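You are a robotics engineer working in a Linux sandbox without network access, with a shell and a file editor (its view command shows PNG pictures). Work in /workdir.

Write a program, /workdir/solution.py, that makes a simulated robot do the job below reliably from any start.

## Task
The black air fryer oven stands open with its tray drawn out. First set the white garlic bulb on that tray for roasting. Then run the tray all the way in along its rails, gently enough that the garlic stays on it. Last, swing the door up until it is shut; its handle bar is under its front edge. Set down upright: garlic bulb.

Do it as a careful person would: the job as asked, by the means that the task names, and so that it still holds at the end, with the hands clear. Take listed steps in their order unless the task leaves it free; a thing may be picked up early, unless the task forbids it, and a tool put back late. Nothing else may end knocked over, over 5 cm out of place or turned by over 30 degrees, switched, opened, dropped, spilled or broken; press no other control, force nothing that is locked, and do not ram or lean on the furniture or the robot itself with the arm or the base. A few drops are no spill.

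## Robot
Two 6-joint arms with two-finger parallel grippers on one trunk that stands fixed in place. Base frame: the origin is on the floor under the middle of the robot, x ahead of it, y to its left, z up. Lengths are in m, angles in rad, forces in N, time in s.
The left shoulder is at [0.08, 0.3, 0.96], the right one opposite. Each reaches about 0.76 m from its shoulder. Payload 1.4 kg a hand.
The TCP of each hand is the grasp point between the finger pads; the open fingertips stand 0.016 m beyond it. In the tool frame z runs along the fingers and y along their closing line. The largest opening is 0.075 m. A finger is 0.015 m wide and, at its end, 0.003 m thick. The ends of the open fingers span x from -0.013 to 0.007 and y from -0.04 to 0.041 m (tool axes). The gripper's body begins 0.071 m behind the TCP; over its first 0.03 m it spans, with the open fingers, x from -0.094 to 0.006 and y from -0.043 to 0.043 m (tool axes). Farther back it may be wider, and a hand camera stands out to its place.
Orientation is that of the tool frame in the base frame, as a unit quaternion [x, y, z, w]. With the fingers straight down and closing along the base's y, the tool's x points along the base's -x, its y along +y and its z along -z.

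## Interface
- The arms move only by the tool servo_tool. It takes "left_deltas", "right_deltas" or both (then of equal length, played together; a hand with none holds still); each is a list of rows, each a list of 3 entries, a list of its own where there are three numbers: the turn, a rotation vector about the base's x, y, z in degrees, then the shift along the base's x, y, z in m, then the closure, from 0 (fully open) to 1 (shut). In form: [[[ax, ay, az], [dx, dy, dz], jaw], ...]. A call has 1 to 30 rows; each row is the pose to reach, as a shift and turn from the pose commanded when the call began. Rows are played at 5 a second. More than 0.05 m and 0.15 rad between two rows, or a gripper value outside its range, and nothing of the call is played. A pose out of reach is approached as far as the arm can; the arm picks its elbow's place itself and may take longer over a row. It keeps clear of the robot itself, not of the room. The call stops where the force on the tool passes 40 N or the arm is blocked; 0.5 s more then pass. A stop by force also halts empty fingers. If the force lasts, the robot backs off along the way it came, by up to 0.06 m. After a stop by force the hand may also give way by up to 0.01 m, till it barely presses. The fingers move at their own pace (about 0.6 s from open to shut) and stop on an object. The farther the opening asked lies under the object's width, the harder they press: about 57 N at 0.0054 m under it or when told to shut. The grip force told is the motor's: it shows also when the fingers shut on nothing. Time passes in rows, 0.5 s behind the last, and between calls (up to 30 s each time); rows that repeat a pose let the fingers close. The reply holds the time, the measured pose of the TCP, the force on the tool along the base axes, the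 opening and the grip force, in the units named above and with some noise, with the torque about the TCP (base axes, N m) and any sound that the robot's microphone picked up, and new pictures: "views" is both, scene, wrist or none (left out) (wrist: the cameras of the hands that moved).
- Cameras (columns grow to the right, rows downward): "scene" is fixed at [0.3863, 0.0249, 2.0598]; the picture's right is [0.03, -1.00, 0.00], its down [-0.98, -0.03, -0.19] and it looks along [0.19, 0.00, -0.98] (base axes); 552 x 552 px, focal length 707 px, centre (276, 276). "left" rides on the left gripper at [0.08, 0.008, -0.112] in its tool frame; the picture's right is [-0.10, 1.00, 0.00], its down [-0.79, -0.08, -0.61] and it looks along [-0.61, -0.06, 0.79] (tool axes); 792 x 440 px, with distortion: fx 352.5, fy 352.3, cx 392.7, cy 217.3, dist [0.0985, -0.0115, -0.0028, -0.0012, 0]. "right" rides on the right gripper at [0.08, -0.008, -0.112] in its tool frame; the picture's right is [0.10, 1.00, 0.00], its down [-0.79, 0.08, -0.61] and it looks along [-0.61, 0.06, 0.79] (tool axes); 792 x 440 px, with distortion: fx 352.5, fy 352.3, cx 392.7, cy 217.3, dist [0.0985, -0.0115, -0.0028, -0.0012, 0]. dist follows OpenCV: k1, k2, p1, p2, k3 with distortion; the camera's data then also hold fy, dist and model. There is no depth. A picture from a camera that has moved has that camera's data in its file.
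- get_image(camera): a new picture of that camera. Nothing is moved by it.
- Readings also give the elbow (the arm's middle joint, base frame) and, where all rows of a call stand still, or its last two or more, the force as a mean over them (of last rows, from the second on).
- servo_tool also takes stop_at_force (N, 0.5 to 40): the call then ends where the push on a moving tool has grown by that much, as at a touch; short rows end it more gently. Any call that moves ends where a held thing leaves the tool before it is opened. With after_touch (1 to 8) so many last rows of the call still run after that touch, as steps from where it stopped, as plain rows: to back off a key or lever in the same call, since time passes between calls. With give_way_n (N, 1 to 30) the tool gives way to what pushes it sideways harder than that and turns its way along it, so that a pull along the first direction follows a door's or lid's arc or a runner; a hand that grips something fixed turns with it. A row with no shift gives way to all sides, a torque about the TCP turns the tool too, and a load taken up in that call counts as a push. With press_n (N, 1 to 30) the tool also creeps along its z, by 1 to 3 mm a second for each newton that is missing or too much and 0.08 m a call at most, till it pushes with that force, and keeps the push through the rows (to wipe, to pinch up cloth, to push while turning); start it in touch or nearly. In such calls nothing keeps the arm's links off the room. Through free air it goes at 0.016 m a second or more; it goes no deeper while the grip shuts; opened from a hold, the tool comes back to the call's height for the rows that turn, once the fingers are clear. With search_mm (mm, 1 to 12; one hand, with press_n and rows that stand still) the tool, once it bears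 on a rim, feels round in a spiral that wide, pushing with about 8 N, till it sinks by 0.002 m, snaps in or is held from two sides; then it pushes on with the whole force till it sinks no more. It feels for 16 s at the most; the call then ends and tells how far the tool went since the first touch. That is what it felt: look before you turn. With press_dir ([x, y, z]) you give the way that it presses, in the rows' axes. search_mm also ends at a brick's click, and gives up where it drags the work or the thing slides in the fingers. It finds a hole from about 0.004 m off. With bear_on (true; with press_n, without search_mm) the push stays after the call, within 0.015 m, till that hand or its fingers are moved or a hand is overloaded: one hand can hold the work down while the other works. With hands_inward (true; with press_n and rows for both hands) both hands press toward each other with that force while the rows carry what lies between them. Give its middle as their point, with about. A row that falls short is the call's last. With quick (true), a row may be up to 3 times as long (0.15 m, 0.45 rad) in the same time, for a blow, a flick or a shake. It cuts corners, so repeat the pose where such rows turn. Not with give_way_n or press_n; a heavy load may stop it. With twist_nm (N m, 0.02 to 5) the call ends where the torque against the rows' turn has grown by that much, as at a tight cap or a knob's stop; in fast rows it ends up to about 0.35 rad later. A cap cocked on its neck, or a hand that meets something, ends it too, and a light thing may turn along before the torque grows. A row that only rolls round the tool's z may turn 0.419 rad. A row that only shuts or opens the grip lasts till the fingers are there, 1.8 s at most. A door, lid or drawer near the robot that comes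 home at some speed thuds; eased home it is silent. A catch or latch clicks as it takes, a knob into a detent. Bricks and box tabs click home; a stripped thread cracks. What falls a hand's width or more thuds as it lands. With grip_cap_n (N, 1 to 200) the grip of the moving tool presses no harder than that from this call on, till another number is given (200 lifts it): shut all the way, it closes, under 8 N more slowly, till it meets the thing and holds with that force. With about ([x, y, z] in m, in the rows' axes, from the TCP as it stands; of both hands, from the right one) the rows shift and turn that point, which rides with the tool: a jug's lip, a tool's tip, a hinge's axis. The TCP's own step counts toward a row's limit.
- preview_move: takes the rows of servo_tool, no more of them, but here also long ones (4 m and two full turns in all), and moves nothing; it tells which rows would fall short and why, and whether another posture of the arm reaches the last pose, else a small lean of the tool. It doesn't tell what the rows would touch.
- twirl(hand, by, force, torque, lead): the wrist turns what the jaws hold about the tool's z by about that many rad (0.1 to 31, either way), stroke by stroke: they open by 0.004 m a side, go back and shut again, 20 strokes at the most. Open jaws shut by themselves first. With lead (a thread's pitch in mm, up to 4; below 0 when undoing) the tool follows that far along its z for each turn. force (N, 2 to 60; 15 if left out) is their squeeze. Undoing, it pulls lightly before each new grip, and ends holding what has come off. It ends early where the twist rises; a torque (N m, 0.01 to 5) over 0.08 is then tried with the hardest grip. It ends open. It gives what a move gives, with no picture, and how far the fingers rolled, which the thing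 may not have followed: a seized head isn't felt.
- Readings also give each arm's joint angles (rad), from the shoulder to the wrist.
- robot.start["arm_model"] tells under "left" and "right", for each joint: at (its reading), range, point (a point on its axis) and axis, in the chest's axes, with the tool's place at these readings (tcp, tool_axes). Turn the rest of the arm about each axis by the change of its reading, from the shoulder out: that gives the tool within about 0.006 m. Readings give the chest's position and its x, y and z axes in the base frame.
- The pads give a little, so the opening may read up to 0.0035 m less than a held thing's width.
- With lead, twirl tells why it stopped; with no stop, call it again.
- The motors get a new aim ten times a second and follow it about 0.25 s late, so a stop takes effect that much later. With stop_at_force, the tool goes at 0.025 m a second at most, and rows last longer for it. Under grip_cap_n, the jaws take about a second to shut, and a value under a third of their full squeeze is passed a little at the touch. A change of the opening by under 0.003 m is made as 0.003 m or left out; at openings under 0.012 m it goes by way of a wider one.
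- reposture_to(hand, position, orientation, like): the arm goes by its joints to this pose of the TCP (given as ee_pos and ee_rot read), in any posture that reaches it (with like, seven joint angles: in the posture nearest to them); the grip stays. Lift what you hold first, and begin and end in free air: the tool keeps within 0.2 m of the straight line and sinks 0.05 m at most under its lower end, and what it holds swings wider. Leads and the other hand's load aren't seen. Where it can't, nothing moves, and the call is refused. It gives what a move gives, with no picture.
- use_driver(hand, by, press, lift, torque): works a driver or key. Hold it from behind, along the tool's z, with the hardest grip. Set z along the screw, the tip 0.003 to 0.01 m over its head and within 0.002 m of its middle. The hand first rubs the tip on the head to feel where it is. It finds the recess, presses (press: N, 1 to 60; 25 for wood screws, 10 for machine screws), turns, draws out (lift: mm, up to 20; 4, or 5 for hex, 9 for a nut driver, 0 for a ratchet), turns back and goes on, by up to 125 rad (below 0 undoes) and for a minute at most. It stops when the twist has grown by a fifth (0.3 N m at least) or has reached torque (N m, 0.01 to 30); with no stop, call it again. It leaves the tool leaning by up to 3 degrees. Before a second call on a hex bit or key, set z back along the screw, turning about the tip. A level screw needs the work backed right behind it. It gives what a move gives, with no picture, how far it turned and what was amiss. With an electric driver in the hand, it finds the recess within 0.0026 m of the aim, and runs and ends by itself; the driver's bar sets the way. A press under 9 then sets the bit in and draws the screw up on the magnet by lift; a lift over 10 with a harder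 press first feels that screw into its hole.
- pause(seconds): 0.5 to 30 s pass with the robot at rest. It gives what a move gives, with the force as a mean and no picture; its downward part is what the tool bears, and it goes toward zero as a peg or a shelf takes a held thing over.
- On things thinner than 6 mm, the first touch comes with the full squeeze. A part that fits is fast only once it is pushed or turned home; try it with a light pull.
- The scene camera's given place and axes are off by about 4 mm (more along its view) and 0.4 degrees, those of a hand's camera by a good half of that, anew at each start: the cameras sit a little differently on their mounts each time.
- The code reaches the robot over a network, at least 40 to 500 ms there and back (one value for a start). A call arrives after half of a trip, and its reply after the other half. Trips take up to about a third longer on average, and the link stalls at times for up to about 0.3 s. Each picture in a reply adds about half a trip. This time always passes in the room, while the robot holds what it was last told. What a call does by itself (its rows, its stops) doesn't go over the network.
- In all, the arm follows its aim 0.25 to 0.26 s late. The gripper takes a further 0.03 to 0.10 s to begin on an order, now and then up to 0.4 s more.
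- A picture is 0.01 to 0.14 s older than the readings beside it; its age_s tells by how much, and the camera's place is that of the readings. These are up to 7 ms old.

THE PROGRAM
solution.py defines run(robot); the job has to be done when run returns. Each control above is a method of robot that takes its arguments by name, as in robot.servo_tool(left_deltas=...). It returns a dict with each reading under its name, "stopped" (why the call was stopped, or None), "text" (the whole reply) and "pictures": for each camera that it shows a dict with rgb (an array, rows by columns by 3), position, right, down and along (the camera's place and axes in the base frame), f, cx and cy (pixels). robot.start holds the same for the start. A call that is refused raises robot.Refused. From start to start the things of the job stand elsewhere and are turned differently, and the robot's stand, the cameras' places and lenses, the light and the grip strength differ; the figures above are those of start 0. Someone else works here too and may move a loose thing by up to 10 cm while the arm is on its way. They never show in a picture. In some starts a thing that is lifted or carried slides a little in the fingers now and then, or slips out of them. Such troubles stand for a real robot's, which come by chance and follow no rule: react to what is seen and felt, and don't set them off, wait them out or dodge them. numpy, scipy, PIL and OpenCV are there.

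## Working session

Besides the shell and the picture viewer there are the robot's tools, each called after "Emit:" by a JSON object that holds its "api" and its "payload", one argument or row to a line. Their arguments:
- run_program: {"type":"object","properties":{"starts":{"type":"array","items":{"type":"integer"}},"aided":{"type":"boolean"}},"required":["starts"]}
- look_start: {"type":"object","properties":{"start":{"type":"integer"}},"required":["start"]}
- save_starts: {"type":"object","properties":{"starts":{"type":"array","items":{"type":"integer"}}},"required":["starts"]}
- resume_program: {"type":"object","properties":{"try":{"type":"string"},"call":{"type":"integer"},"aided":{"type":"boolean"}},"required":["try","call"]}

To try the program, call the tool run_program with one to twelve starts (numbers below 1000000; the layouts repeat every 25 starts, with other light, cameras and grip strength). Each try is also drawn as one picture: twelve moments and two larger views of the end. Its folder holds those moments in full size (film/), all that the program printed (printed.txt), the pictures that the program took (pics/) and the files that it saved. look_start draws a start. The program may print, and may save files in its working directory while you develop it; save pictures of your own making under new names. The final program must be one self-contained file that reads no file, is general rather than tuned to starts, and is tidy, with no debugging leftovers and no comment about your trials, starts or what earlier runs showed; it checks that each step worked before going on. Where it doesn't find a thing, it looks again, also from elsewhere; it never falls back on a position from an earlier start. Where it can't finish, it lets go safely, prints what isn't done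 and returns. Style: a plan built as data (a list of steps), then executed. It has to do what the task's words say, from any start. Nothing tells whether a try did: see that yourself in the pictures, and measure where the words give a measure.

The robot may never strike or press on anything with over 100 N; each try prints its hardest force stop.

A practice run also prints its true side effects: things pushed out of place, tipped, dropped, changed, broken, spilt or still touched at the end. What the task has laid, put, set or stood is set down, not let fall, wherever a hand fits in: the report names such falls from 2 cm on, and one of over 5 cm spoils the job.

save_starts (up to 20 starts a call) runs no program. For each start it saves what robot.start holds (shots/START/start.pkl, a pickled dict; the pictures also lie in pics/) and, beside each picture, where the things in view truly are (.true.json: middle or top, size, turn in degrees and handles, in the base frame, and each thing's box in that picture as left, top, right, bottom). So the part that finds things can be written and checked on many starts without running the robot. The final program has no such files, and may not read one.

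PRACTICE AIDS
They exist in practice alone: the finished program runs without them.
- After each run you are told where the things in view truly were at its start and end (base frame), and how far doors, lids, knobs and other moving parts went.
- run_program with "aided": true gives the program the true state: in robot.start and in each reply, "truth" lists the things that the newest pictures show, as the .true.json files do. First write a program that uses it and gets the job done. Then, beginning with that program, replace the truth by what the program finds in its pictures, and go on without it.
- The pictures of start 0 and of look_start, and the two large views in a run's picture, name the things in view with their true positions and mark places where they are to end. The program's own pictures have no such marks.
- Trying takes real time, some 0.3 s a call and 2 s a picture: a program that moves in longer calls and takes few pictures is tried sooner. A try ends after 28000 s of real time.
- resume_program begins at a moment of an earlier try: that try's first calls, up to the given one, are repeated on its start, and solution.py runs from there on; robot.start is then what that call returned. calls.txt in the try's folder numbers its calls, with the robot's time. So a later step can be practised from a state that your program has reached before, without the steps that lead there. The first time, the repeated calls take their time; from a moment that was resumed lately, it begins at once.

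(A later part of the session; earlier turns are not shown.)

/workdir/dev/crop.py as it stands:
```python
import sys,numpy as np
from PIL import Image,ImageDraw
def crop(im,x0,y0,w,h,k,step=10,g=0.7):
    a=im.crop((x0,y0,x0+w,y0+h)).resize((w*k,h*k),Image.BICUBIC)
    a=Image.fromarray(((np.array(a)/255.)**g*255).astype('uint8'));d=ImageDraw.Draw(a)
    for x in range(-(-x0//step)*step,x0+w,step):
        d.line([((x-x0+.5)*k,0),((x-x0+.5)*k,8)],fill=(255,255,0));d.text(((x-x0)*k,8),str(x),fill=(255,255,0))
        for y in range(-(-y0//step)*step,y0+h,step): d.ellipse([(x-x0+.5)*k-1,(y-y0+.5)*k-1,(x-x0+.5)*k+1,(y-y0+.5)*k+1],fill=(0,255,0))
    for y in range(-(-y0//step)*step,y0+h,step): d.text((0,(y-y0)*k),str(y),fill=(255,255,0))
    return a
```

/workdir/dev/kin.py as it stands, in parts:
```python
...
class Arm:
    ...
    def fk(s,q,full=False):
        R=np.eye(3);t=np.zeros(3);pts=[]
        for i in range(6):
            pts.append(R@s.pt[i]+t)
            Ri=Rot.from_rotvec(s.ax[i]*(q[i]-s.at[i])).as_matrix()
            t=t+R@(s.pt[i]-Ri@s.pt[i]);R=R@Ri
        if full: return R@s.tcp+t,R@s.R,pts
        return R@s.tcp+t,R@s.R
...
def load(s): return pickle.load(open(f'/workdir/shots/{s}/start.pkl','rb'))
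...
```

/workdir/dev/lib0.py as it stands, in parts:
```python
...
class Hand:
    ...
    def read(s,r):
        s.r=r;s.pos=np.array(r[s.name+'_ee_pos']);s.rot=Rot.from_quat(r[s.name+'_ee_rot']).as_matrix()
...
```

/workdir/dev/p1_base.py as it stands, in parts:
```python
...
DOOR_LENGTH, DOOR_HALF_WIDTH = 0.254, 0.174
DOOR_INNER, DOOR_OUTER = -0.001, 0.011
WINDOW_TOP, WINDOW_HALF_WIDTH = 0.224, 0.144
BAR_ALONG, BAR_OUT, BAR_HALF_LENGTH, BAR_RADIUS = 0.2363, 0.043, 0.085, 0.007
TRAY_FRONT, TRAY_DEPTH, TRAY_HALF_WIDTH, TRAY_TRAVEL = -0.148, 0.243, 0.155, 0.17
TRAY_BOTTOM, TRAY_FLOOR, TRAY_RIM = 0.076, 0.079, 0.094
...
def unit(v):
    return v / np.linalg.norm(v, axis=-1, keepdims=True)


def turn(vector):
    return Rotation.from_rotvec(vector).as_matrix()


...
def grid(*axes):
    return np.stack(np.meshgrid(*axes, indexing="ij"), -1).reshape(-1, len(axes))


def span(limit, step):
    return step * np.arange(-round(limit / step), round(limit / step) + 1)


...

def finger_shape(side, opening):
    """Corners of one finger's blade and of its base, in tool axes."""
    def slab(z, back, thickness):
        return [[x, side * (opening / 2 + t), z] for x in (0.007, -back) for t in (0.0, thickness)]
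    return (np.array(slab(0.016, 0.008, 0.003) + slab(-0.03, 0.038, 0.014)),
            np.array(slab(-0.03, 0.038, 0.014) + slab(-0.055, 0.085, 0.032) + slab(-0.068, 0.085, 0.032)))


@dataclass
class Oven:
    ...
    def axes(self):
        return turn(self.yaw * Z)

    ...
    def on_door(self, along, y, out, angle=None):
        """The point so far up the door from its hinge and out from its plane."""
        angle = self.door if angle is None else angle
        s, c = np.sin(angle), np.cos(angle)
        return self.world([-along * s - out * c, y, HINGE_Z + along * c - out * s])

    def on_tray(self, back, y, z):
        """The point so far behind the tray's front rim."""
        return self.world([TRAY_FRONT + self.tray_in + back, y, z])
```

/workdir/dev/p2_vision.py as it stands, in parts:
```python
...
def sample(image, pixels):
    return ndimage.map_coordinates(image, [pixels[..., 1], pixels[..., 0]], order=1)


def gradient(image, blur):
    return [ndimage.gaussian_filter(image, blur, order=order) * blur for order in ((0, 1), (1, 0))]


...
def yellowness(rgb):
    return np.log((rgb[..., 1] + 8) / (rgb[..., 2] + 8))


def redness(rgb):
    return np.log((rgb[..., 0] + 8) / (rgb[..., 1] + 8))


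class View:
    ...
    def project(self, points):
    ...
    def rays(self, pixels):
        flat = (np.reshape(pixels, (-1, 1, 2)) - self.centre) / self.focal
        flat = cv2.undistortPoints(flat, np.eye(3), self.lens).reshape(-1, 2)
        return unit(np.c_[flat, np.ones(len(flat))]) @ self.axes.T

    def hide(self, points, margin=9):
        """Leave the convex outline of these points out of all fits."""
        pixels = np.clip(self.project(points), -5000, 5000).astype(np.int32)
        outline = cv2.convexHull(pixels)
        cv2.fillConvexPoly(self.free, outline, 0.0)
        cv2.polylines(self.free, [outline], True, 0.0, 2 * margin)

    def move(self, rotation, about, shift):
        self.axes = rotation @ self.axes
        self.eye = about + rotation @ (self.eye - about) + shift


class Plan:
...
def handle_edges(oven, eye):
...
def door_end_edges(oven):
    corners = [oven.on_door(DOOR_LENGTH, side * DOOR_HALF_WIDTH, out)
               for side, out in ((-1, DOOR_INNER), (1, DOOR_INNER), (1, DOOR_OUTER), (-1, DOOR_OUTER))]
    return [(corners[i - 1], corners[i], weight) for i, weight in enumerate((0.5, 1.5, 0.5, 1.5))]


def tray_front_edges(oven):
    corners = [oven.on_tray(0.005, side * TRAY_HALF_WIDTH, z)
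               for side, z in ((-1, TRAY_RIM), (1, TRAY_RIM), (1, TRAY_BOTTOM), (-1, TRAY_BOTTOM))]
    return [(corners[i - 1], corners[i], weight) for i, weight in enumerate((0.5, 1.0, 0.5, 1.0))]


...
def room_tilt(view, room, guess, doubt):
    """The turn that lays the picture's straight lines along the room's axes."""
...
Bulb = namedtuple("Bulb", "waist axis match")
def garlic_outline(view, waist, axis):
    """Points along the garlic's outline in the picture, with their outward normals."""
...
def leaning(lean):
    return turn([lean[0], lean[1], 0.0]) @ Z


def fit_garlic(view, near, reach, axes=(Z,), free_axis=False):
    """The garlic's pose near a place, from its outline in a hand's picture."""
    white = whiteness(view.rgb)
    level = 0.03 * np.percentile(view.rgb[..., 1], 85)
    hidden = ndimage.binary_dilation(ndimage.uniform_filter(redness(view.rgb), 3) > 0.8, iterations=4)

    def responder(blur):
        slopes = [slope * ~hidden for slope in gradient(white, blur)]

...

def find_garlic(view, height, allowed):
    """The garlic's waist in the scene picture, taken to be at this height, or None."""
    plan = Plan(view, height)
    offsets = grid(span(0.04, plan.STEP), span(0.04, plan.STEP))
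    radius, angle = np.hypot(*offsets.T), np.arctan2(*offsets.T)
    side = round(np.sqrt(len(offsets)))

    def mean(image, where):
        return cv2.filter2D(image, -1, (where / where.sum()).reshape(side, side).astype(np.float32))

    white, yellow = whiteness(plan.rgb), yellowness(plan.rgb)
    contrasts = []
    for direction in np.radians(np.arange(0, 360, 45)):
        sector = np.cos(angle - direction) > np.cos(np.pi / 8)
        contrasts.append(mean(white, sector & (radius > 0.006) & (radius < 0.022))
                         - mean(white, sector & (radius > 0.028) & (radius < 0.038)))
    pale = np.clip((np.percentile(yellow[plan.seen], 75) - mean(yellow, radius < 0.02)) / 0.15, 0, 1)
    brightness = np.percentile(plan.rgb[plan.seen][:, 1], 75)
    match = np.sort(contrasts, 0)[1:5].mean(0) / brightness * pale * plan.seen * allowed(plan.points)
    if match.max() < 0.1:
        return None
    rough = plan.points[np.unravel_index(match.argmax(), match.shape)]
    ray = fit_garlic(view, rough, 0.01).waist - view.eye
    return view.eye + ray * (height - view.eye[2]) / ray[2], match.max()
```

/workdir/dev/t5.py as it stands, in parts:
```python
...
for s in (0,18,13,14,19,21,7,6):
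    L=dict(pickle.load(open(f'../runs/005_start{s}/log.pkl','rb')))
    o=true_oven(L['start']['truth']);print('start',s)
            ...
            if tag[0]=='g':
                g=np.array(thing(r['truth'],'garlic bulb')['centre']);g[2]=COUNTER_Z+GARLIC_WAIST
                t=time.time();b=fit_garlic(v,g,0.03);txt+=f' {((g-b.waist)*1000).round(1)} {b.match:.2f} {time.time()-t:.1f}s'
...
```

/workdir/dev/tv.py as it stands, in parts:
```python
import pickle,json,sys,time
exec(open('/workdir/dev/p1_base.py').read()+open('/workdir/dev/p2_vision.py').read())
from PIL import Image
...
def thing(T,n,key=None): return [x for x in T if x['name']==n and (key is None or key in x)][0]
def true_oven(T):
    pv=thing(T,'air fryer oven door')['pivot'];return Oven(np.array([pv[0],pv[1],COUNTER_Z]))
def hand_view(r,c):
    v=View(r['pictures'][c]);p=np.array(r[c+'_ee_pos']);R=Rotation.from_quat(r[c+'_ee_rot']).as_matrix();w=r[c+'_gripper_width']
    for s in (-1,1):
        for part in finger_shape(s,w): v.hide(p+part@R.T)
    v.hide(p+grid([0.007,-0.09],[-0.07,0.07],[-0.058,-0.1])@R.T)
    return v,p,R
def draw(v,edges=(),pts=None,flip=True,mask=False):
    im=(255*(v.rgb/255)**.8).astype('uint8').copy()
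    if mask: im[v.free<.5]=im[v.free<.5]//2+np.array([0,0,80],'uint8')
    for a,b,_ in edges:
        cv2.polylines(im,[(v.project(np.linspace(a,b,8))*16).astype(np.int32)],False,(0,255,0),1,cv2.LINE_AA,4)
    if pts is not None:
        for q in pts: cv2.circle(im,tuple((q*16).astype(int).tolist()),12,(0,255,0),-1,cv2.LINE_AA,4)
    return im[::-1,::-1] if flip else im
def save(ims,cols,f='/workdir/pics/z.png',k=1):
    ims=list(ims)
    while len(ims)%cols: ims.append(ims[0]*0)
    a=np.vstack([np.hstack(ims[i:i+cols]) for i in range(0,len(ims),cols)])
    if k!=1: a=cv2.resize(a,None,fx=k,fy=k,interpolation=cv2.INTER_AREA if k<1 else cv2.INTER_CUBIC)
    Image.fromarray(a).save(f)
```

```bash
cd /workdir/dev && cat > c2.py <<'E'
from tv import *
L=dict(pickle.load(open('../runs/005_start0/log.pkl','rb')))
o=true_oven(L['start']['truth'])
r=L['o1'];v,p,R=hand_view(r,'left')
w=room_tilt(v,np.eye(3),np.zeros(3),np.radians(3.5));v.move(turn(w),p,0);print(np.degrees(w))
def ray(u,vv): return v.rays(np.array([791.-u,439.-vv]))[0]
def pl(P,u,vv): return v.project(P)-[791-u,439-vv]
def line(a,b,u,vv):
    d=ray(u,vv);n=unit(np.cross(b-a,d));return n@(a-v.eye)
e0,A0=v.eye.copy(),v.axes.copy()
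def f(x):
    v.eye=e0+x[:3];v.axes=turn(x[3:6])@A0
    Ld,di,do,bh,tt,tb,th=x[6:]
    res=[pl(o.on_door(Ld,.174,di),18,347.5),pl(o.on_door(Ld,.174,do),14.5,373),pl(o.on_door(Ld,-.174,di),645,273.5),pl(o.on_door(Ld,-.174,do),649.5,290.5),
     pl(o.on_door(Ld,.144,di),97,336.5),pl(o.on_door(Ld,-.144,di),605,277)]
    rad=[]
    for y,pts in((bh,[(196.5,380),(226.5,380),(198,350),(226.5,350)]),(-bh,[(523.5,320),(545.5,320),(520,303),(541,301)])):
        d=[line(o.on_door(BAR_ALONG,y,0),o.on_door(BAR_ALONG,y,.04),*q) for q in pts];res.append([np.mean(d)*1500]);rad+=d
    d=[line(o.on_door(BAR_ALONG,-.05,BAR_OUT),o.on_door(BAR_ALONG,.05,BAR_OUT),*q) for q in[(300,381.5),(300,404),(480,355),(480,374.5)]];rad+=d
    res.append([(d[0]+d[1])*750,(d[2]+d[3])*750])
    for z,pts in((tt,[(200,257),(340,246),(460,237)]),(tb,[(200,281),(340,267.5),(470,255)])):
        for q in pts: res.append([1000*line(o.on_tray(.005,-.1,z),o.on_tray(.005,.1,z),*q)])
    res.append([1000*line(o.on_tray(.005,th,.07),o.on_tray(.005,th,.1),174,270),1000*line(o.on_tray(.005,-th,.07),o.on_tray(.005,-th,.1),522,242)])
    res+= [x[3:6]/.01,[(Ld-.254)/.002]]
    f.rad=rad
    return np.concatenate(res)
s=least_squares(f,np.r_[np.zeros(6),.254,-.001,.011,.09,.094,.076,.155],method='lm');print(s.x,s.fun.round(1),np.array(f.rad))
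E
python3 c2.py
```

```text
[0.9436 2.5886 2.7611]
[ 0.0075  0.0028 -0.0093 -0.0019  0.0021 -0.0076  0.2535 -0.0029  0.0079  0.0996  0.0946  0.076   0.1524] [ 0.3 -0.2  0.7  0.1 -0.5 -0.1 -0.8  0.2 -1.4  0.2  1.3 -0.3 -0.5 -0.6  0.3 -0.3  0.8 -0.1 -0.7  0.2 -0.4  0.2 -0.4 -0.5 -0.2  0.2 -0.8 -0.3] [ 0.0067 -0.0075  0.0066 -0.0071  0.0063 -0.0072  0.0064 -0.0069  0.0059 -0.0054  0.0052 -0.0057]
```

```bash
cd /workdir/dev && sed -i 's/DOOR_INNER, DOOR_OUTER = -0.001, 0.011/DOOR_INNER, DOOR_OUTER = -0.003, 0.008/; s/0.2363, 0.043, 0.085, 0.007/0.2363, 0.043, 0.0995, 0.0065/; s/-0.148, 0.243, 0.155, 0.17/-0.148, 0.243, 0.1525, 0.17/' p1_base.py && cat > c3.py <<'E'
from tv import *
from crop import crop
L=dict(pickle.load(open('../runs/005_start0/log.pkl','rb')))
r=L['o5'];v,p,R=hand_view(r,'left')
im=Image.fromarray(r['pictures']['left']['rgb']).rotate(180)
a=np.array(crop(im,40,0,700,300,2,20))
r=L['g1']
im=Image.fromarray(r['pictures']['right']['rgb']).rotate(180)
b=np.array(crop(im,40,0,700,300,2,20))
save([a,b],1)
E
python3 c3.py
```

```text
(no output)
```

View /workdir/pics/z.png

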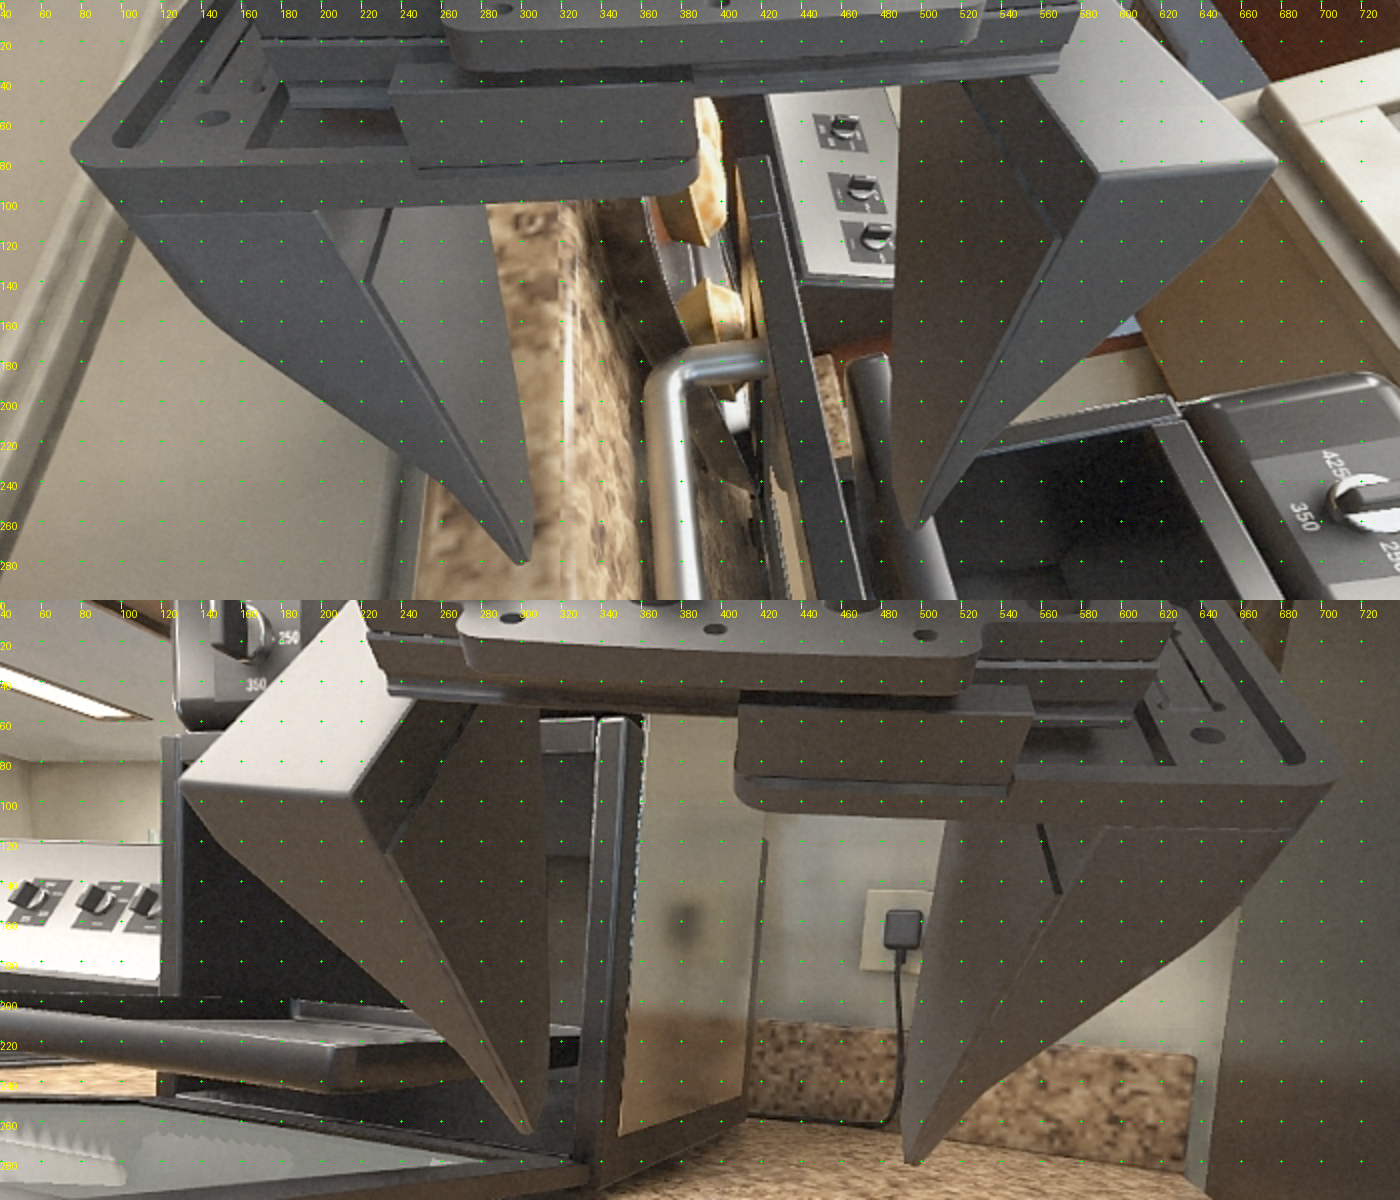

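```bash
cd /workdir/dev && cat > c4.py <<'E'
from tv import *
L=dict(pickle.load(open('../runs/005_start0/log.pkl','rb')))
r=L['o5'];v,p,R=hand_view(r,'left');print(r['left_gripper_width'])
def hit(u,vv,k,val):
    d=v.rays(np.array([791.-u,439.-vv]))[0]@R;e=(v.eye-p)@R
    return e+d*(val-e[k])/d[k]
for q in [(300,279),(260,239),(200,195),(145,157),(105,105),(75,75),(222,141),(198,105),(497,263),(520,235),(600,165),(660,110),(679,80),(590,87),(570,117),(385,95),(380,60)]:
    print(q,hit(*q,0,0.006))
for q in [(304,277),(305,240),(282,102)]: print(q,hit(*q,1,0.0375),hit(*q,1,-0.0375))
for q in [(490,255),(486,200),(490,45)]: print(q,hit(*q,1,0.0375),hit(*q,1,-0.0375))
E
python3 c4.py
```

```text
0.0749
(300, 279) [0.006  0.0402 0.0162]
(260, 239) [ 0.006   0.0471 -0.013 ]
(200, 195) [ 0.006   0.0563 -0.036 ]
(145, 157) [ 0.006   0.0625 -0.0504]
(105, 105) [ 0.006   0.0623 -0.0647]
(75, 75) [ 0.006   0.0633 -0.0712]
(222, 141) [ 0.006   0.0435 -0.0542]
(198, 105) [ 0.006   0.0445 -0.0641]
(497, 263) [ 0.006  -0.0412  0.0168]
(520, 235) [ 0.006  -0.0456 -0.0028]
(600, 165) [ 0.006  -0.0597 -0.0368]
(660, 110) [ 0.006  -0.0662 -0.0548]
(679, 80) [ 0.006  -0.0655 -0.0628]
(590, 87) [ 0.006 -0.045 -0.063]
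(570, 117) [ 0.006  -0.0437 -0.0549]
(385, 95) [ 0.006   0.0034 -0.0647]
(380, 60) [ 0.006   0.0043 -0.0729]
(304, 277) [0.0081 0.0375 0.0113] [ 0.1862 -0.0375 -0.2968]
(305, 240) [-0.0073  0.0375  0.0081] [ 0.2093 -0.0375 -0.2919]
(282, 102) [-0.0349  0.0375 -0.0376] [ 0.2508 -0.0375 -0.2232]
(490, 255) [ 0.1286  0.0375 -0.1938] [ 0.005  -0.0375  0.0117]
(486, 200) [ 0.1403  0.0375 -0.1844] [-0.0126 -0.0375 -0.0025]
(490, 45) [ 0.1624  0.0375 -0.1539] [-0.0458 -0.0375 -0.0484]
```

```bash
cd /workdir/dev && python3 -c "
from kin import *
s=load(0)
for k,v in s['arm_model']['left'].items(): print(k,np.array(v).round(4).tolist())
print([k for k in s.keys()])
print(s['text'][:1500])
a=Arm(s['arm_model']['left'])
p,R,pts=a.fk(np.array([0,1.2,0.5,0,np.pi/2,0]),True);print(p,R,np.array(pts))
"; grep -n "" ../runs/005_start19/printed.txt | cut -c1-400 | head -12
```

```text
at [-0.0049, 0.1368, 0.0, 2.064, 0.9327, 1.5787, -0.0037]
range [[-2.5831, 3.0194], [-1.5359, 2.0595], [0.0, 0.0], [0.0349, 3.0543], [-1.5359, 1.5359], [0.0349, 3.1067], [-2.0595, 2.0595]]
point [[0.06, 0.3, -0.0409], [0.08, 0.3001, 0.0], [0.08, 0.3001, 0.0], [0.116, 0.3003, 0.2615], [0.3493, 0.3014, 0.1657], [0.3894, 0.3016, 0.092], [0.3502, 0.3017, 0.0564]]
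axis [[0.0, 0.0, -1.0], [-0.0049, 1.0, 0.0], [0.0, 0.0, 0.0], [-0.0049, 1.0, 0.0], [-0.0049, 1.0, 0.0], [1.0, 0.0049, 0.008], [-0.008, -0.0079, 0.9999]]
1: left t 2.2 want [0.3256 0.28   1.02  ] err [-0.0009  0.0004 -0.0005] rot [-0.   0.4 -0.3] F [2.1, -1.1, 3.5] w 0.0751 None q [0.108, -0.564, 0.0, 2.222, 0.707, 1.646, 0.075]
2:     ["left joints allow a turn about the tool's z of: [2.269, -2.094]"]
3: right t 4.2 want [ 0.418 -0.28   1.04 ] err [-0.0006 -0.0015 -0.0024] rot [-0.1  0.4  0.3] F [4.5, -0.6, 3.0] w 0.0751 None q [0.068, -0.192, 0.0, 1.922, 0.635, 1.616, 0.044]
4:     ["right joints allow a turn about the tool's z of: [2.094, -2.094]"]
5:g1 right t 6.8 want [ 0.6576 -0.1526  1.018 ] err [-0.0005 -0.0005  0.0058] rot [ 0.2 -0.7 -0.5] F [-3.6, -0.9, -0.6] w 0.0751 None q [0.243, 0.654, 0.0, 1.089, 0.374, 1.58, 0.007]
6:     ["right joints allow a turn about the tool's z of: [2.094, -2.094]"]
7:g2 right t 7.8 want [ 0.6916 -0.1442  0.978 ] err [-0.0013  0.001   0.0031] rot [ 0.2 -0.2 -0.4] F [-11.6, -1.9, -2.1] w 0.0751 None q [0.246, 0.838, 0.0, 0.939, 0.349, 1.58, 0.007]
8:     ["right joints allow a turn about the tool's z of: [2.094, -2.094]"]
9: right t 9.2 want [ 0.6576 -0.1526  1.038 ] err [ 0.0034  0.002  -0.0054] rot [ 0.2 -0.1 -0.4] F [12.7, 4.6, 3.6] w 0.0751 None q [0.246, 0.691, 0.0, 0.986, 0.45, 1.578, 0.007]
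10:     ["right joints allow a turn about the tool's z of: [2.094, -2.094]"]
11: right t 12.0 want [ 0.38 -0.28  1.05] err [0.0025 0.0014 0.0031] rot [-0.  -0.4  0.1] F [2.4, 0.9, 0.0] w 0.0751 None q [0.091, -0.328, 0.0, 1.967, 0.712, 1.634, 0.063]
12:     ["right joints allow a turn about the tool's z of: [2.094, -2.269]"]Traceback (most recent call last):
  File "<string>", line 4, in <module>
    for k,v in s['arm_model']['left'].items(): print(k,np.array(v).round(4).tolist())
                                                       ~~~~~~~~~~~~~~~~~^^^
numpy._core._exceptions._UFuncOutputCastingError: Cannot cast ufunc 'multiply' output from dtype('float64') to dtype('bool') with casting rule 'same_kind'
```

```bash
cd /workdir/dev && python3 -c "
from kin import *
s=load(0)
for k,v in s['arm_model']['left'].items(): print(k,v if k not in ('at','range','point','axis') else '')
print([k for k in s.keys()])
a=Arm(s['arm_model']['left'])
p,R,pts=a.fk(np.array([0,1.2,0.5,0,np.pi/2,0]),True);print(p,R,np.array(pts))
print((np.array(pts)-p)@R)
import glob,json
for i in range(25):
    s=load(i);print(i,s['chest position'],np.array(s['arm_model']['right']['point'][1]).round(3),end=' | ')
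"
```

```text
at 
range 
point 
axis 
slides [False, False, False, False, False, False, False]
tcp [0.3073, 0.3027, -0.075]
tool_axes [[-1.0, -0.0012, -0.008], [-0.0013, 1.0, 0.0079], [0.008, 0.0079, -0.9999]]
['stopped', 'text', 'time', 'left_ee_pos', 'left_ee_rot', 'left_wrist_force', 'left_moment', 'left_gripper_width', 'left_grip_force', 'left_joint angles', 'left_elbow', 'right_ee_pos', 'right_ee_rot', 'right_wrist_force', 'right_moment', 'right_gripper_width', 'right_grip_force', 'right_joint angles', 'right_elbow', 'chest position', 'chest axes', 'pictures', 'arm_model']
[0.809 0.3   1.009] [[-0.129 -0.     0.992]
 [ 0.     1.     0.   ]
 [-0.992  0.    -0.129]] [[0.06  0.3   0.919]
 [0.08  0.3   0.96 ]
 [0.326 0.3   1.056]
 [0.577 0.3   1.084]
 [0.655 0.3   1.113]
 [0.685 0.3   1.07 ]]
[[ 0.186 -0.    -0.732]
 [ 0.143 -0.    -0.717]
 [ 0.016  0.    -0.485]
 [-0.044 -0.    -0.24 ]
 [-0.083 -0.    -0.166]
 [-0.044 -0.    -0.131]]
0 [-0.0001, -0.0001, 0.9599] [ 0.08 -0.3   0.  ] | 1 [0.0001, 0.0002, 0.96] [ 0.08 -0.3   0.  ] | 2 [-0.0001, 0.0, 0.9599] [ 0.08 -0.3   0.  ] | 3 [0.0001, 0.0001, 0.96] [ 0.08 -0.3   0.  ] | 4 [-0.0001, -0.0001, 0.9601] [ 0.08 -0.3   0.  ] | 5 [0.0001, 0.0001, 0.96] [ 0.08 -0.3   0.  ] | 6 [0.0, -0.0001, 0.96] [ 0.08 -0.3   0.  ] | 7 [0.0, -0.0002, 0.9599] [ 0.08 -0.3   0.  ] | 8 [-0.0, 0.0001, 0.9598] [ 0.08 -0.3   0.  ] | 9 [-0.0, -0.0001, 0.96] [ 0.08 -0.3   0.  ] | 10 [0.0001, -0.0001, 0.96] [ 0.08 -0.3   0.  ] | 11 [-0.0001, 0.0001, 0.9599] [ 0.08 -0.3   0.  ] | 12 [0.0, 0.0002, 0.96] [ 0.08 -0.3   0.  ] | 13 [0.0001, -0.0001, 0.96] [ 0.08 -0.3   0.  ] | 14 [0.0, 0.0001, 0.9599] [ 0.08 -0.3   0.  ] | 15 [0.0001, -0.0001, 0.96] [ 0.08 -0.3   0.  ] | 16 [-0.0001, 0.0, 0.96] [ 0.08 -0.3   0.  ] | 17 [-0.0001, 0.0, 0.9599] [ 0.08 -0.3   0.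  ] | 18 [-0.0001, 0.0001, 0.96] [ 0.08 -0.3   0.  ] | 19 [-0.0001, 0.0, 0.96] [ 0.08 -0.3   0.  ] | 20 [0.0001, -0.0, 0.96] [ 0.08 -0.3   0.  ] | 21 [0.0002, -0.0, 0.96] [ 0.08 -0.3   0.  ] | 22 [0.0, -0.0002, 0.9598] [ 0.08 -0.3   0.  ] | 23 [-0.0, 0.0, 0.9601] [ 0.08 -0.3   0.  ] | 24 [-0.0001, -0.0001, 0.96] [ 0.08 -0.3   0.  ] | 
```

```bash
cd /workdir/dev && cat > c5.py <<'E'
from tv import *
A=[];B=[];C=[];D=[]
for s in (0,18,13,14,19,21,7,6):
    L=dict(pickle.load(open(f'../runs/005_start{s}/log.pkl','rb')))
    for tag in ('g2',):
        r=L[tag];v,p,R=hand_view(r,'right')
        w=room_tilt(v,np.eye(3),np.zeros(3),np.radians(3.5));v.move(turn(w),p,0)
        g=np.array(thing(r['truth'],'garlic bulb')['centre']);u=tuple(v.project(g))
        c=cv2.getRectSubPix(v.rgb,(200,200),u)[::-1,::-1]
        A.append(c.astype('uint8'))
        def G(x,a,b): return np.repeat((255*np.clip((x-a)/(b-a),0,1)).astype('uint8')[...,None],3,2)
        cb=cv2.GaussianBlur(c,(0,0),1)
        B.append(G(-yellowness(cb),-.6,.1))
        C.append(G(np.log(cb[...,2]+10),3,5.6))
        l=np.log(cb.mean(2)+20);hp=np.abs(l-cv2.GaussianBlur(l,(0,0),2))
        D.append(G(-np.log(cv2.GaussianBlur(hp,(0,0),2)+.003),3,5.5))
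save(A+B+C+D,8)
E
python3 c5.py
```

```text
(no output)
```

View /workdir/pics/z.png

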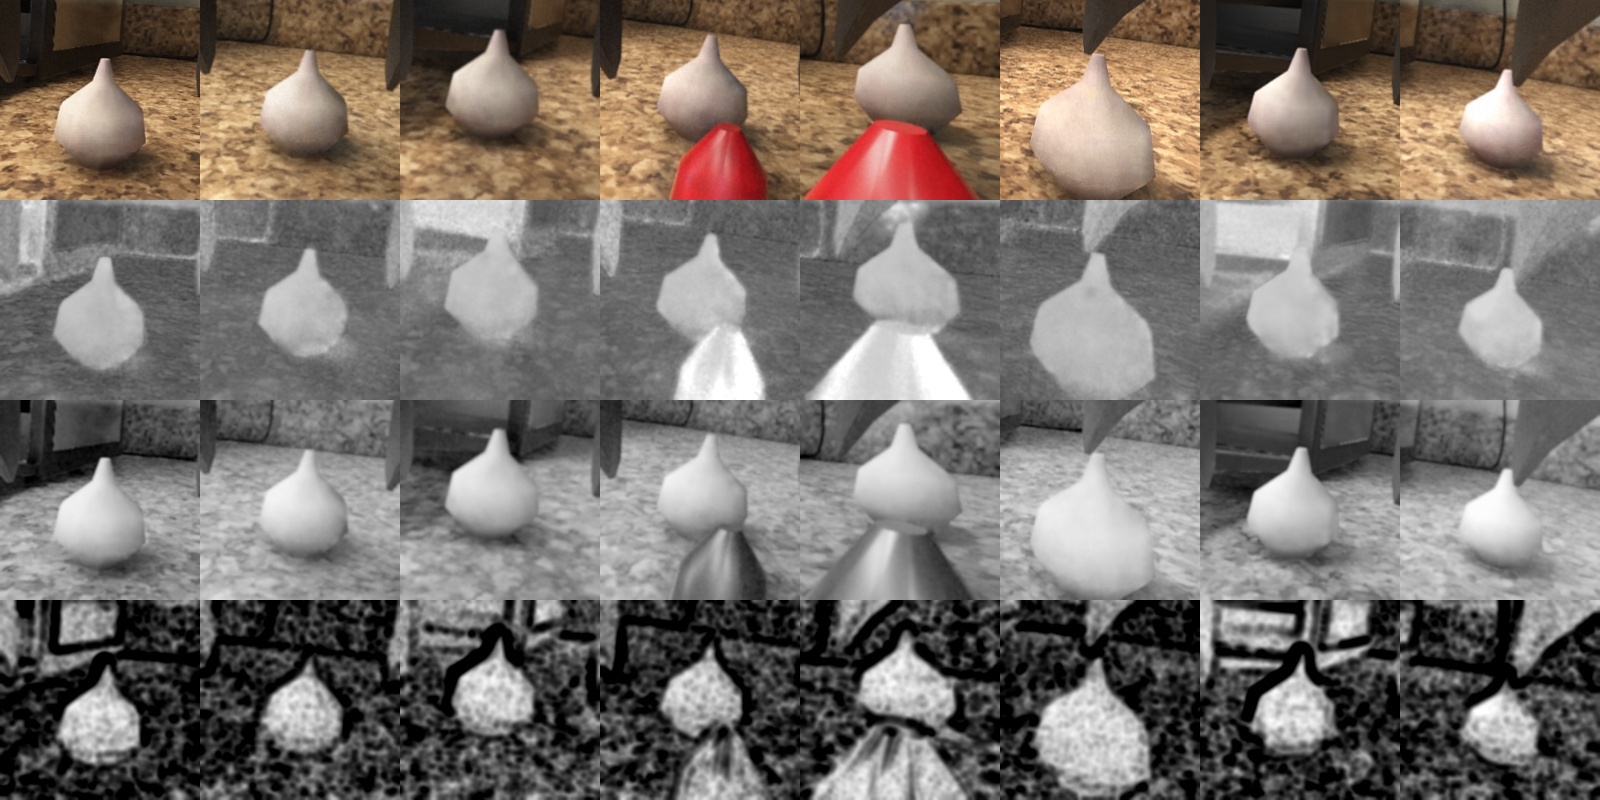

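```bash
cd /workdir/dev && python3 - <<'E'
import re
s=open('p2_vision.py').read()
a=s.index('def fit_garlic');b=s.index('def find_garlic')
new='''def outline_matcher(view, blur):
    """Rates outlines by how much paler than stone, or lighter than shade, they are inside."""
    hidden = ndimage.binary_dilation(ndimage.uniform_filter(redness(view.rgb), 3) > 0.8, iterations=4)
    slopes = [gradient(image, blur) for image in (yellowness(view.rgb), -np.log(view.rgb[..., 2] + 10))]

    def match(points, normals):
        yellower, darker = (sample(du, points) * normals[:, 0] + sample(dv, points) * normals[:, 1]
                            for du, dv in slopes)
        step = np.maximum(yellower, 0.2 * darker - 0.01 * blur) * (1 - sample(hidden.view(np.uint8), points))
        return (step / (np.abs(step) + 0.035)).mean(-1)
    return match


def fit_garlic(view, near, reach, axes=(Z,), free_axis=False):
    """The garlic's pose near a place, from its outline in a picture."""
    coarse, fine = outline_matcher(view, 3.0), outline_matcher(view, 1.3)
    distance = np.linalg.norm(near - view.eye)
    middle = view.project(near)
    slides = grid(*[span(reach / distance * view.focal[0], 4.0)] * 2)
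    guesses = []
    for axis in axes:
        points, normals = garlic_outline(view, near, axis)
        for scale in np.exp(span(min(reach / distance, 0.2), 0.05)):
            match = coarse(middle + scale * (points[::2] - middle) + slides[:, None], normals[::2])
            waist = view.eye + view.rays(middle + slides[match.argmax()])[0] * distance / scale
            guesses.append(Bulb(waist, axis, match.max()))

    def refined(guess):
        frame = Rotation.align_vectors([guess.axis], [Z])[0].as_matrix()

        def pose(v):
            return guess.waist + 0.002 * v[:3], frame @ leaning(0.1 * v[3:]) if free_axis else guess.axis

        v = np.zeros(5 if free_axis else 3)
        for match in (coarse, fine):
            result = minimize(lambda v: -match(*garlic_outline(view, *pose(v))), v, method="Nelder-Mead",
                              options={"initial_simplex": np.vstack([v, v + np.eye(len(v))]),
                                       "xatol": 0.05, "fatol": 1e-3, "maxfev": 250})
            v = result.x
        return Bulb(*pose(v), -result.fun)

    guesses.sort(key=lambda bulb: -bulb.match)
    return max(map(refined, guesses[:2 + len(axes) // 4]), key=lambda bulb: bulb.match)


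'''
open('p2_vision.py','w').write(s[:a]+new+s[b:])
s=open('p1_base.py').read()
a=s.index('def finger_shape');b=s.index('@dataclass')
new='''def finger_shape(side, opening):
    """Corners of one finger, in tool axes."""
    return np.array([[x, side * (opening / 2 + t), z]
                     for z, back, thickness in ((0.016, 0.0, 0.003), (0.0, 0.013, 0.007), (-0.054, 0.052, 0.028),
                                                (-0.071, 0.052, 0.027))
                     for x in (0.007, -back) for t in (0.0, thickness)])


'''
open('p1_base.py','w').write(s[:a]+new+s[b:])
s=open('tv.py').read()
s=s.replace("        for part in finger_shape(s,w): v.hide(p+part@R.T)","        v.hide(p+finger_shape(s,w)@R.T,6)").replace("grid([0.007,-0.09],[-0.07,0.07],[-0.058,-0.1])@R.T)","grid([0.007,-0.09],[-0.05,0.05],[-0.065,-0.1])@R.T,4)")
open('tv.py','w').write(s)
E
python3 t5.py
```

```text
start 0
    r start [ 0.8 -1.3  0.4];    r g1 [ 0.3 -0.7  0.7] [-0.4  0.3  3.9] 0.62 0.2s;    r g2 [ 0.3 -0.7  0.2] [-0.   1.2  4.5] 0.64 0.2s;
    l start [2.  2.3 1. ];    l o1 [0.8 2.6 1.9] [ 6.4  2.8 -9.2] 0.59;    l o2 [0.4 2.1 1.9] [-16.4  12.2   0.6] 0.42;    l o3 [0.2 2.9 1.8];    l o4 [-0.1  3.3  2. ];    l o5 [-0.6  3.4  1.8] [-32.6 -32.6  -1.8] 0.43;
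start 18
    r start [-0.5 -0.3  1.4];    r g1 [-1.4 -0.2  0.7] [-5.5  2.2  0.7] 0.58 0.2s;    r g2 [-0.3 -0.1 -0.6] [-6.1  2.6  0.4] 0.54 0.2s;
    l start [ 0.7  1.5 -0.6];    l o1 [ 1.7  1.5 -0.1] [-2.  7. -9.] 0.56;    l o2 [ 1.6  1.4 -0. ] [-3.4  3.4 -9.4] 0.57;    l o3 [1.2 2.  0.7];    l o4 [0.8 1.5 0.3];    l o5 [0.8 1.3 0.4] [-23.6 -31.4   1.8] 0.38;
start 13
    r start [2.3 2.7 4.6];    r g1 [-2.8  2.5  4. ] [  7.8  -0.5 -14.5] 0.59 0.2s;    r g2 [-2.8  2.9  4.2] [  6.2  -2.2 -12.7] 0.56 0.2s;
    l start [-2.9 -3.4  3.8];    l o1 [-5.4 -0.3  0. ] [-8.2 -4.   4. ] 0.56;    l o2 [-5.3 -0.6 -0.7] [-13.  -6.   7.] 0.57;    l o3 [-4.7 -1.5 -0.5];    l o4 [-4.6 -1.6 -0.6];    l o5 [-4.6 -1.8 -1.6] [-19.8 -17.8  17.6] 0.37;
start 14
    r start [-2.1  1.7  3.5];    r g1 [-3.4 -0.4  1.6] [ -6.   -2.  -10.5] 0.55 0.2s;    r g2 [-3.8 -0.1  0.2] [-3.4  0.9 -9.1] 0.52 0.2s;
    l start [-0.9  1.6 -1. ];    l o1 [ 1.8  2.1 -1.1] [  0.8   2.4 -10.6] 0.52;    l o2 [ 2.   1.7 -1.6] [  2.    1.4 -10. ] 0.53;    l o3 [ 1.3  1.8 -2. ];    l o4 [ 1.2  2.5 -1.3];    l o5 [ 1.8  1.7 -1. ] [-20.2 -31.6  -1.6] 0.39;
start 19
    r start [ 2.2  2.2 -1.3];    r g1 [0.7 3.1 0.1] [  3.5  -5.3 -14. ] 0.57 0.2s;    r g2 [0.7 3.  2.2] [ -1.2  -7.3 -14.8] 0.49 0.2s;
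    l start [-1.6 -1.1  1.9];    l o1 [-2.  -0.5 -0.1] [-0.4 -2.2  4.4] 0.52;    l o2 [-2.  -0.5 -0.7] [-0.6 -3.4  6.6] 0.55;    l o3 [-1.9 -0.3 -0.3];    l o4 [-1.9 -0.3 -0.6];    l o5 [-1.6 -1.  -1.1] [-13.6 -18.6   9.2] 0.38;
start 21
    r start [-0.7 -3.6  1.5];    r g1 [-0.9 -3.5  0.6] [-0.3 -1.   8.4] 0.60 0.2s;    r g2 [-0.8 -3.1  0.1] [-0.4 -2.4  8.4] 0.56 0.2s;
    l start [ 1.8  0.2 -2.2];    l o1 [ 3.1 -0.4 -0.1] [-5.2 -1.  -2. ] 0.56;    l o2 [ 3.  -0.4  0.4] [-5.  -1.6 -2. ] 0.53;    l o3 [ 2.7  0.3 -0.1];    l o4 [2.8 0.1 0.6];    l o5 [2.6 0.2 1.2] [-23.2 -28.4   5.4] 0.39;
start 7
    r start [-0.1  0.4  3.2];    r g1 [-2.8 -0.   2.2] [ 3.3 -2.  -2.1] 0.63 0.2s;    r g2 [-2.9  0.1  1.4] [ 3.6 -1.2 -1.7] 0.63 0.2s;
    l start [-1.1  3.  -0.2];    l o1 [ 1.9  3.  -1.1] [ -0.4   4.  -14. ] 0.46;    l o2 [ 2.2  2.9 -1.7] [  8.4   3.  -16. ] 0.50;    l o3 [ 1.1  3.4 -0.6];    l o4 [ 1.   3.7 -0.7];    l o5 [ 1.5  2.8 -0.9] [-15.2 -30.   -8.4] 0.35;
start 6
    r start [ 0.6 -3.7  4.4];    r g1 [-2.5 -3.6  2.9] [0.3 1.9 8.5] 0.61 0.1s;    r g2 [-2.7 -3.5  2.8] [-2.3  2.3  8.5] 0.58 0.2s;
    l start [-0.3 -1.8  1.3];    l o1 [-1.2 -1.4  0.6] [-6.6 -2.8  2.6] 0.55;    l o2 [-1.1 -1.3  0. ] [-6.2 -3.6  3.6] 0.56;    l o3 [-1.1 -1.1  0.1];    l o4 [-0.9 -1.2  0.4];    l o5 [-1.  -1.3  0.2] [-20.6 -24.4  12. ] 0.40;
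```

View /workdir/pics/z2.png

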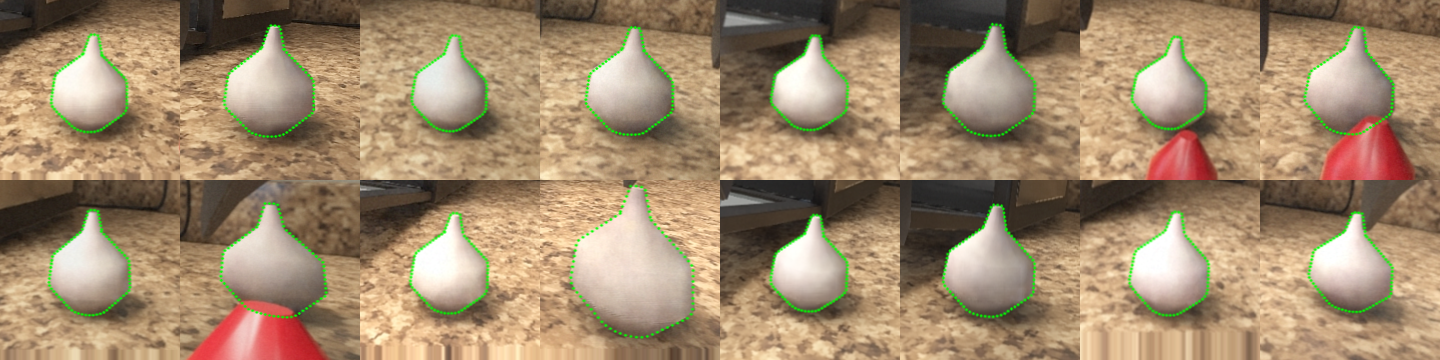

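View /workdir/pics/z.png

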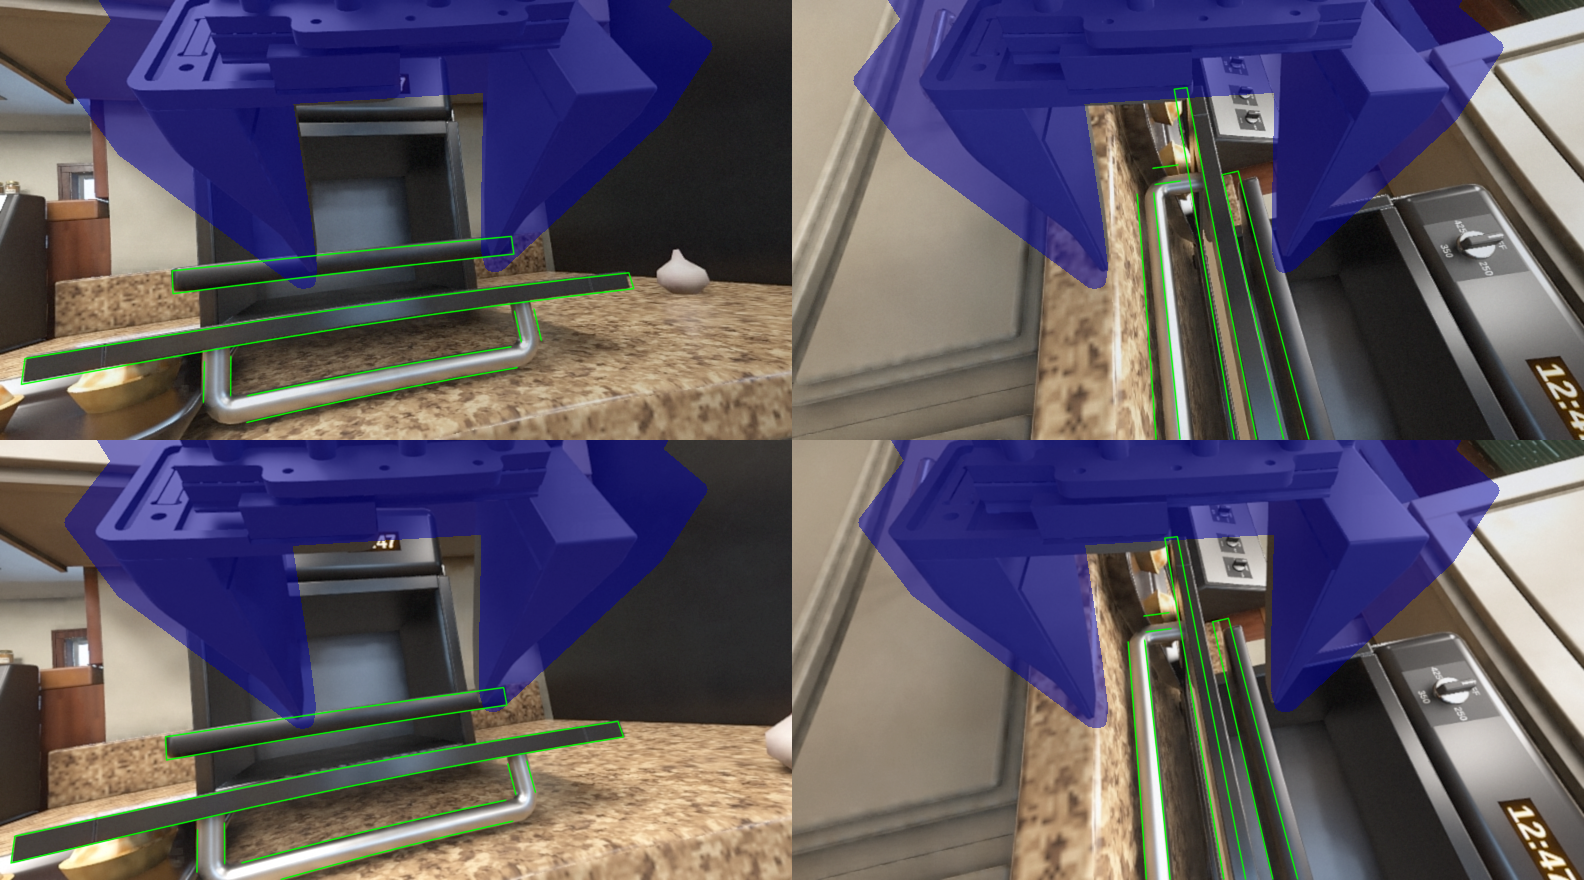

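```bash
cd /workdir/dev && cat > c4.py <<'E'
from tv import *
for s,qs in ((0,[(75,75),(679,80),(590,87)]),(18,[(130,85),(656,88),(577,93)]),(21,[(97,95),(636,97),(555,102)])):
    L=dict(pickle.load(open(f'../runs/005_start{s}/log.pkl','rb')))
    r=L['o1'];v,p,R=hand_view(r,'left');print(s,r['left_gripper_width'],(v.eye-p)@R,v.focal,v.centre,v.lens,(R.T@v.axes).round(2).tolist())
    def hit(u,vv,k,val):
        d=v.rays(np.array([791.-u,439.-vv]))[0]@R;e=(v.eye-p)@R
        return e+d*(val-e[k])/d[k]
    for q in qs: print(q,hit(*q,0,0.006))
    print([791,439]-v.project(p+finger_shape(1,.075)@R.T).round())
E
python3 c4.py
```

```text
0 0.0749 [ 0.0792  0.0076 -0.1119] [352.5 352.3] [392.7 217.3] [ 0.0985 -0.0115 -0.0028 -0.0012  0.    ] [[-0.1, -0.79, -0.61], [1.0, -0.08, -0.06], [-0.0, -0.61, 0.79]]
(75, 75) [ 0.006   0.0634 -0.0715]
(679, 80) [ 0.006  -0.0654 -0.0628]
(590, 87) [ 0.006  -0.0449 -0.0631]
[[308. 281.]
 [300. 281.]
 [309. 266.]
 [301. 266.]
 [299. 260.]
 [279. 261.]
 [303. 217.]
 [285. 219.]
 [249. 144.]
 [121. 150.]
 [274.  30.]
 [186.  31.]
 [219.  78.]
 [ 68.  81.]
 [256. -32.]
 [158. -33.]]
18 0.075 [ 0.0793  0.0078 -0.1117] [352.5 352.3] [392.7 217.3] [ 0.0985 -0.0115 -0.0028 -0.0012  0.    ] [[-0.1, -0.79, -0.61], [1.0, -0.08, -0.06], [-0.0, -0.61, 0.79]]
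(130, 85) [ 0.006   0.0555 -0.0692]
(656, 88) [ 0.006  -0.0608 -0.0612]
(577, 93) [ 0.006  -0.0421 -0.0617]
[[308. 281.]
 [301. 281.]
 [309. 266.]
 [302. 266.]
 [300. 260.]
 [280. 261.]
 [303. 217.]
 [285. 219.]
 [250. 144.]
 [123. 149.]
 [275.  29.]
 [187.  30.]
 [220.  78.]
 [ 70.  80.]
 [257. -32.]
 [160. -33.]]
21 0.075 [ 0.0794  0.0076 -0.1124] [352.5 352.3] [392.7 217.3] [ 0.0985 -0.0115 -0.0028 -0.0012  0.    ] [[-0.1, -0.79, -0.61], [1.0, -0.08, -0.06], [0.0, -0.61, 0.79]]
(97, 95) [ 0.006   0.0625 -0.0675]
(636, 97) [ 0.006  -0.058  -0.0597]
(555, 102) [ 0.006  -0.0382 -0.0602]
[[307. 281.]
 [299. 281.]
 [308. 266.]
 [301. 266.]
 [298. 260.]
 [279. 261.]
 [302. 217.]
 [284. 219.]
 [249. 145.]
 [122. 150.]
 [274.  30.]
 [186.  31.]
 [219.  79.]
 [ 70.  82.]
 [256. -31.]
 [159. -32.]]
```

```bash
cd /workdir/dev && cat > c6.py <<'E'
from tv import *
ims=[]
for s,sh in ((0,[6.4,2.8,-9.2]),(18,[-2,5,-9]),(21,[-5,-1,-2])):
    L=dict(pickle.load(open(f'../runs/005_start{s}/log.pkl','rb')))
    o=true_oven(L['start']['truth'])
    for tag in('o4','o5'):
        r=L[tag];v,p,R=hand_view(r,'left')
        w=room_tilt(v,np.eye(3),np.zeros(3),np.radians(3.5));v.move(turn(w),p,np.array(sh)/1000)
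        ims.append(draw(v,handle_edges(o,v.eye)+door_end_edges(o)+tray_front_edges(o)))
save(ims,2)
E
python3 c6.py
```

```text
(no output)
```

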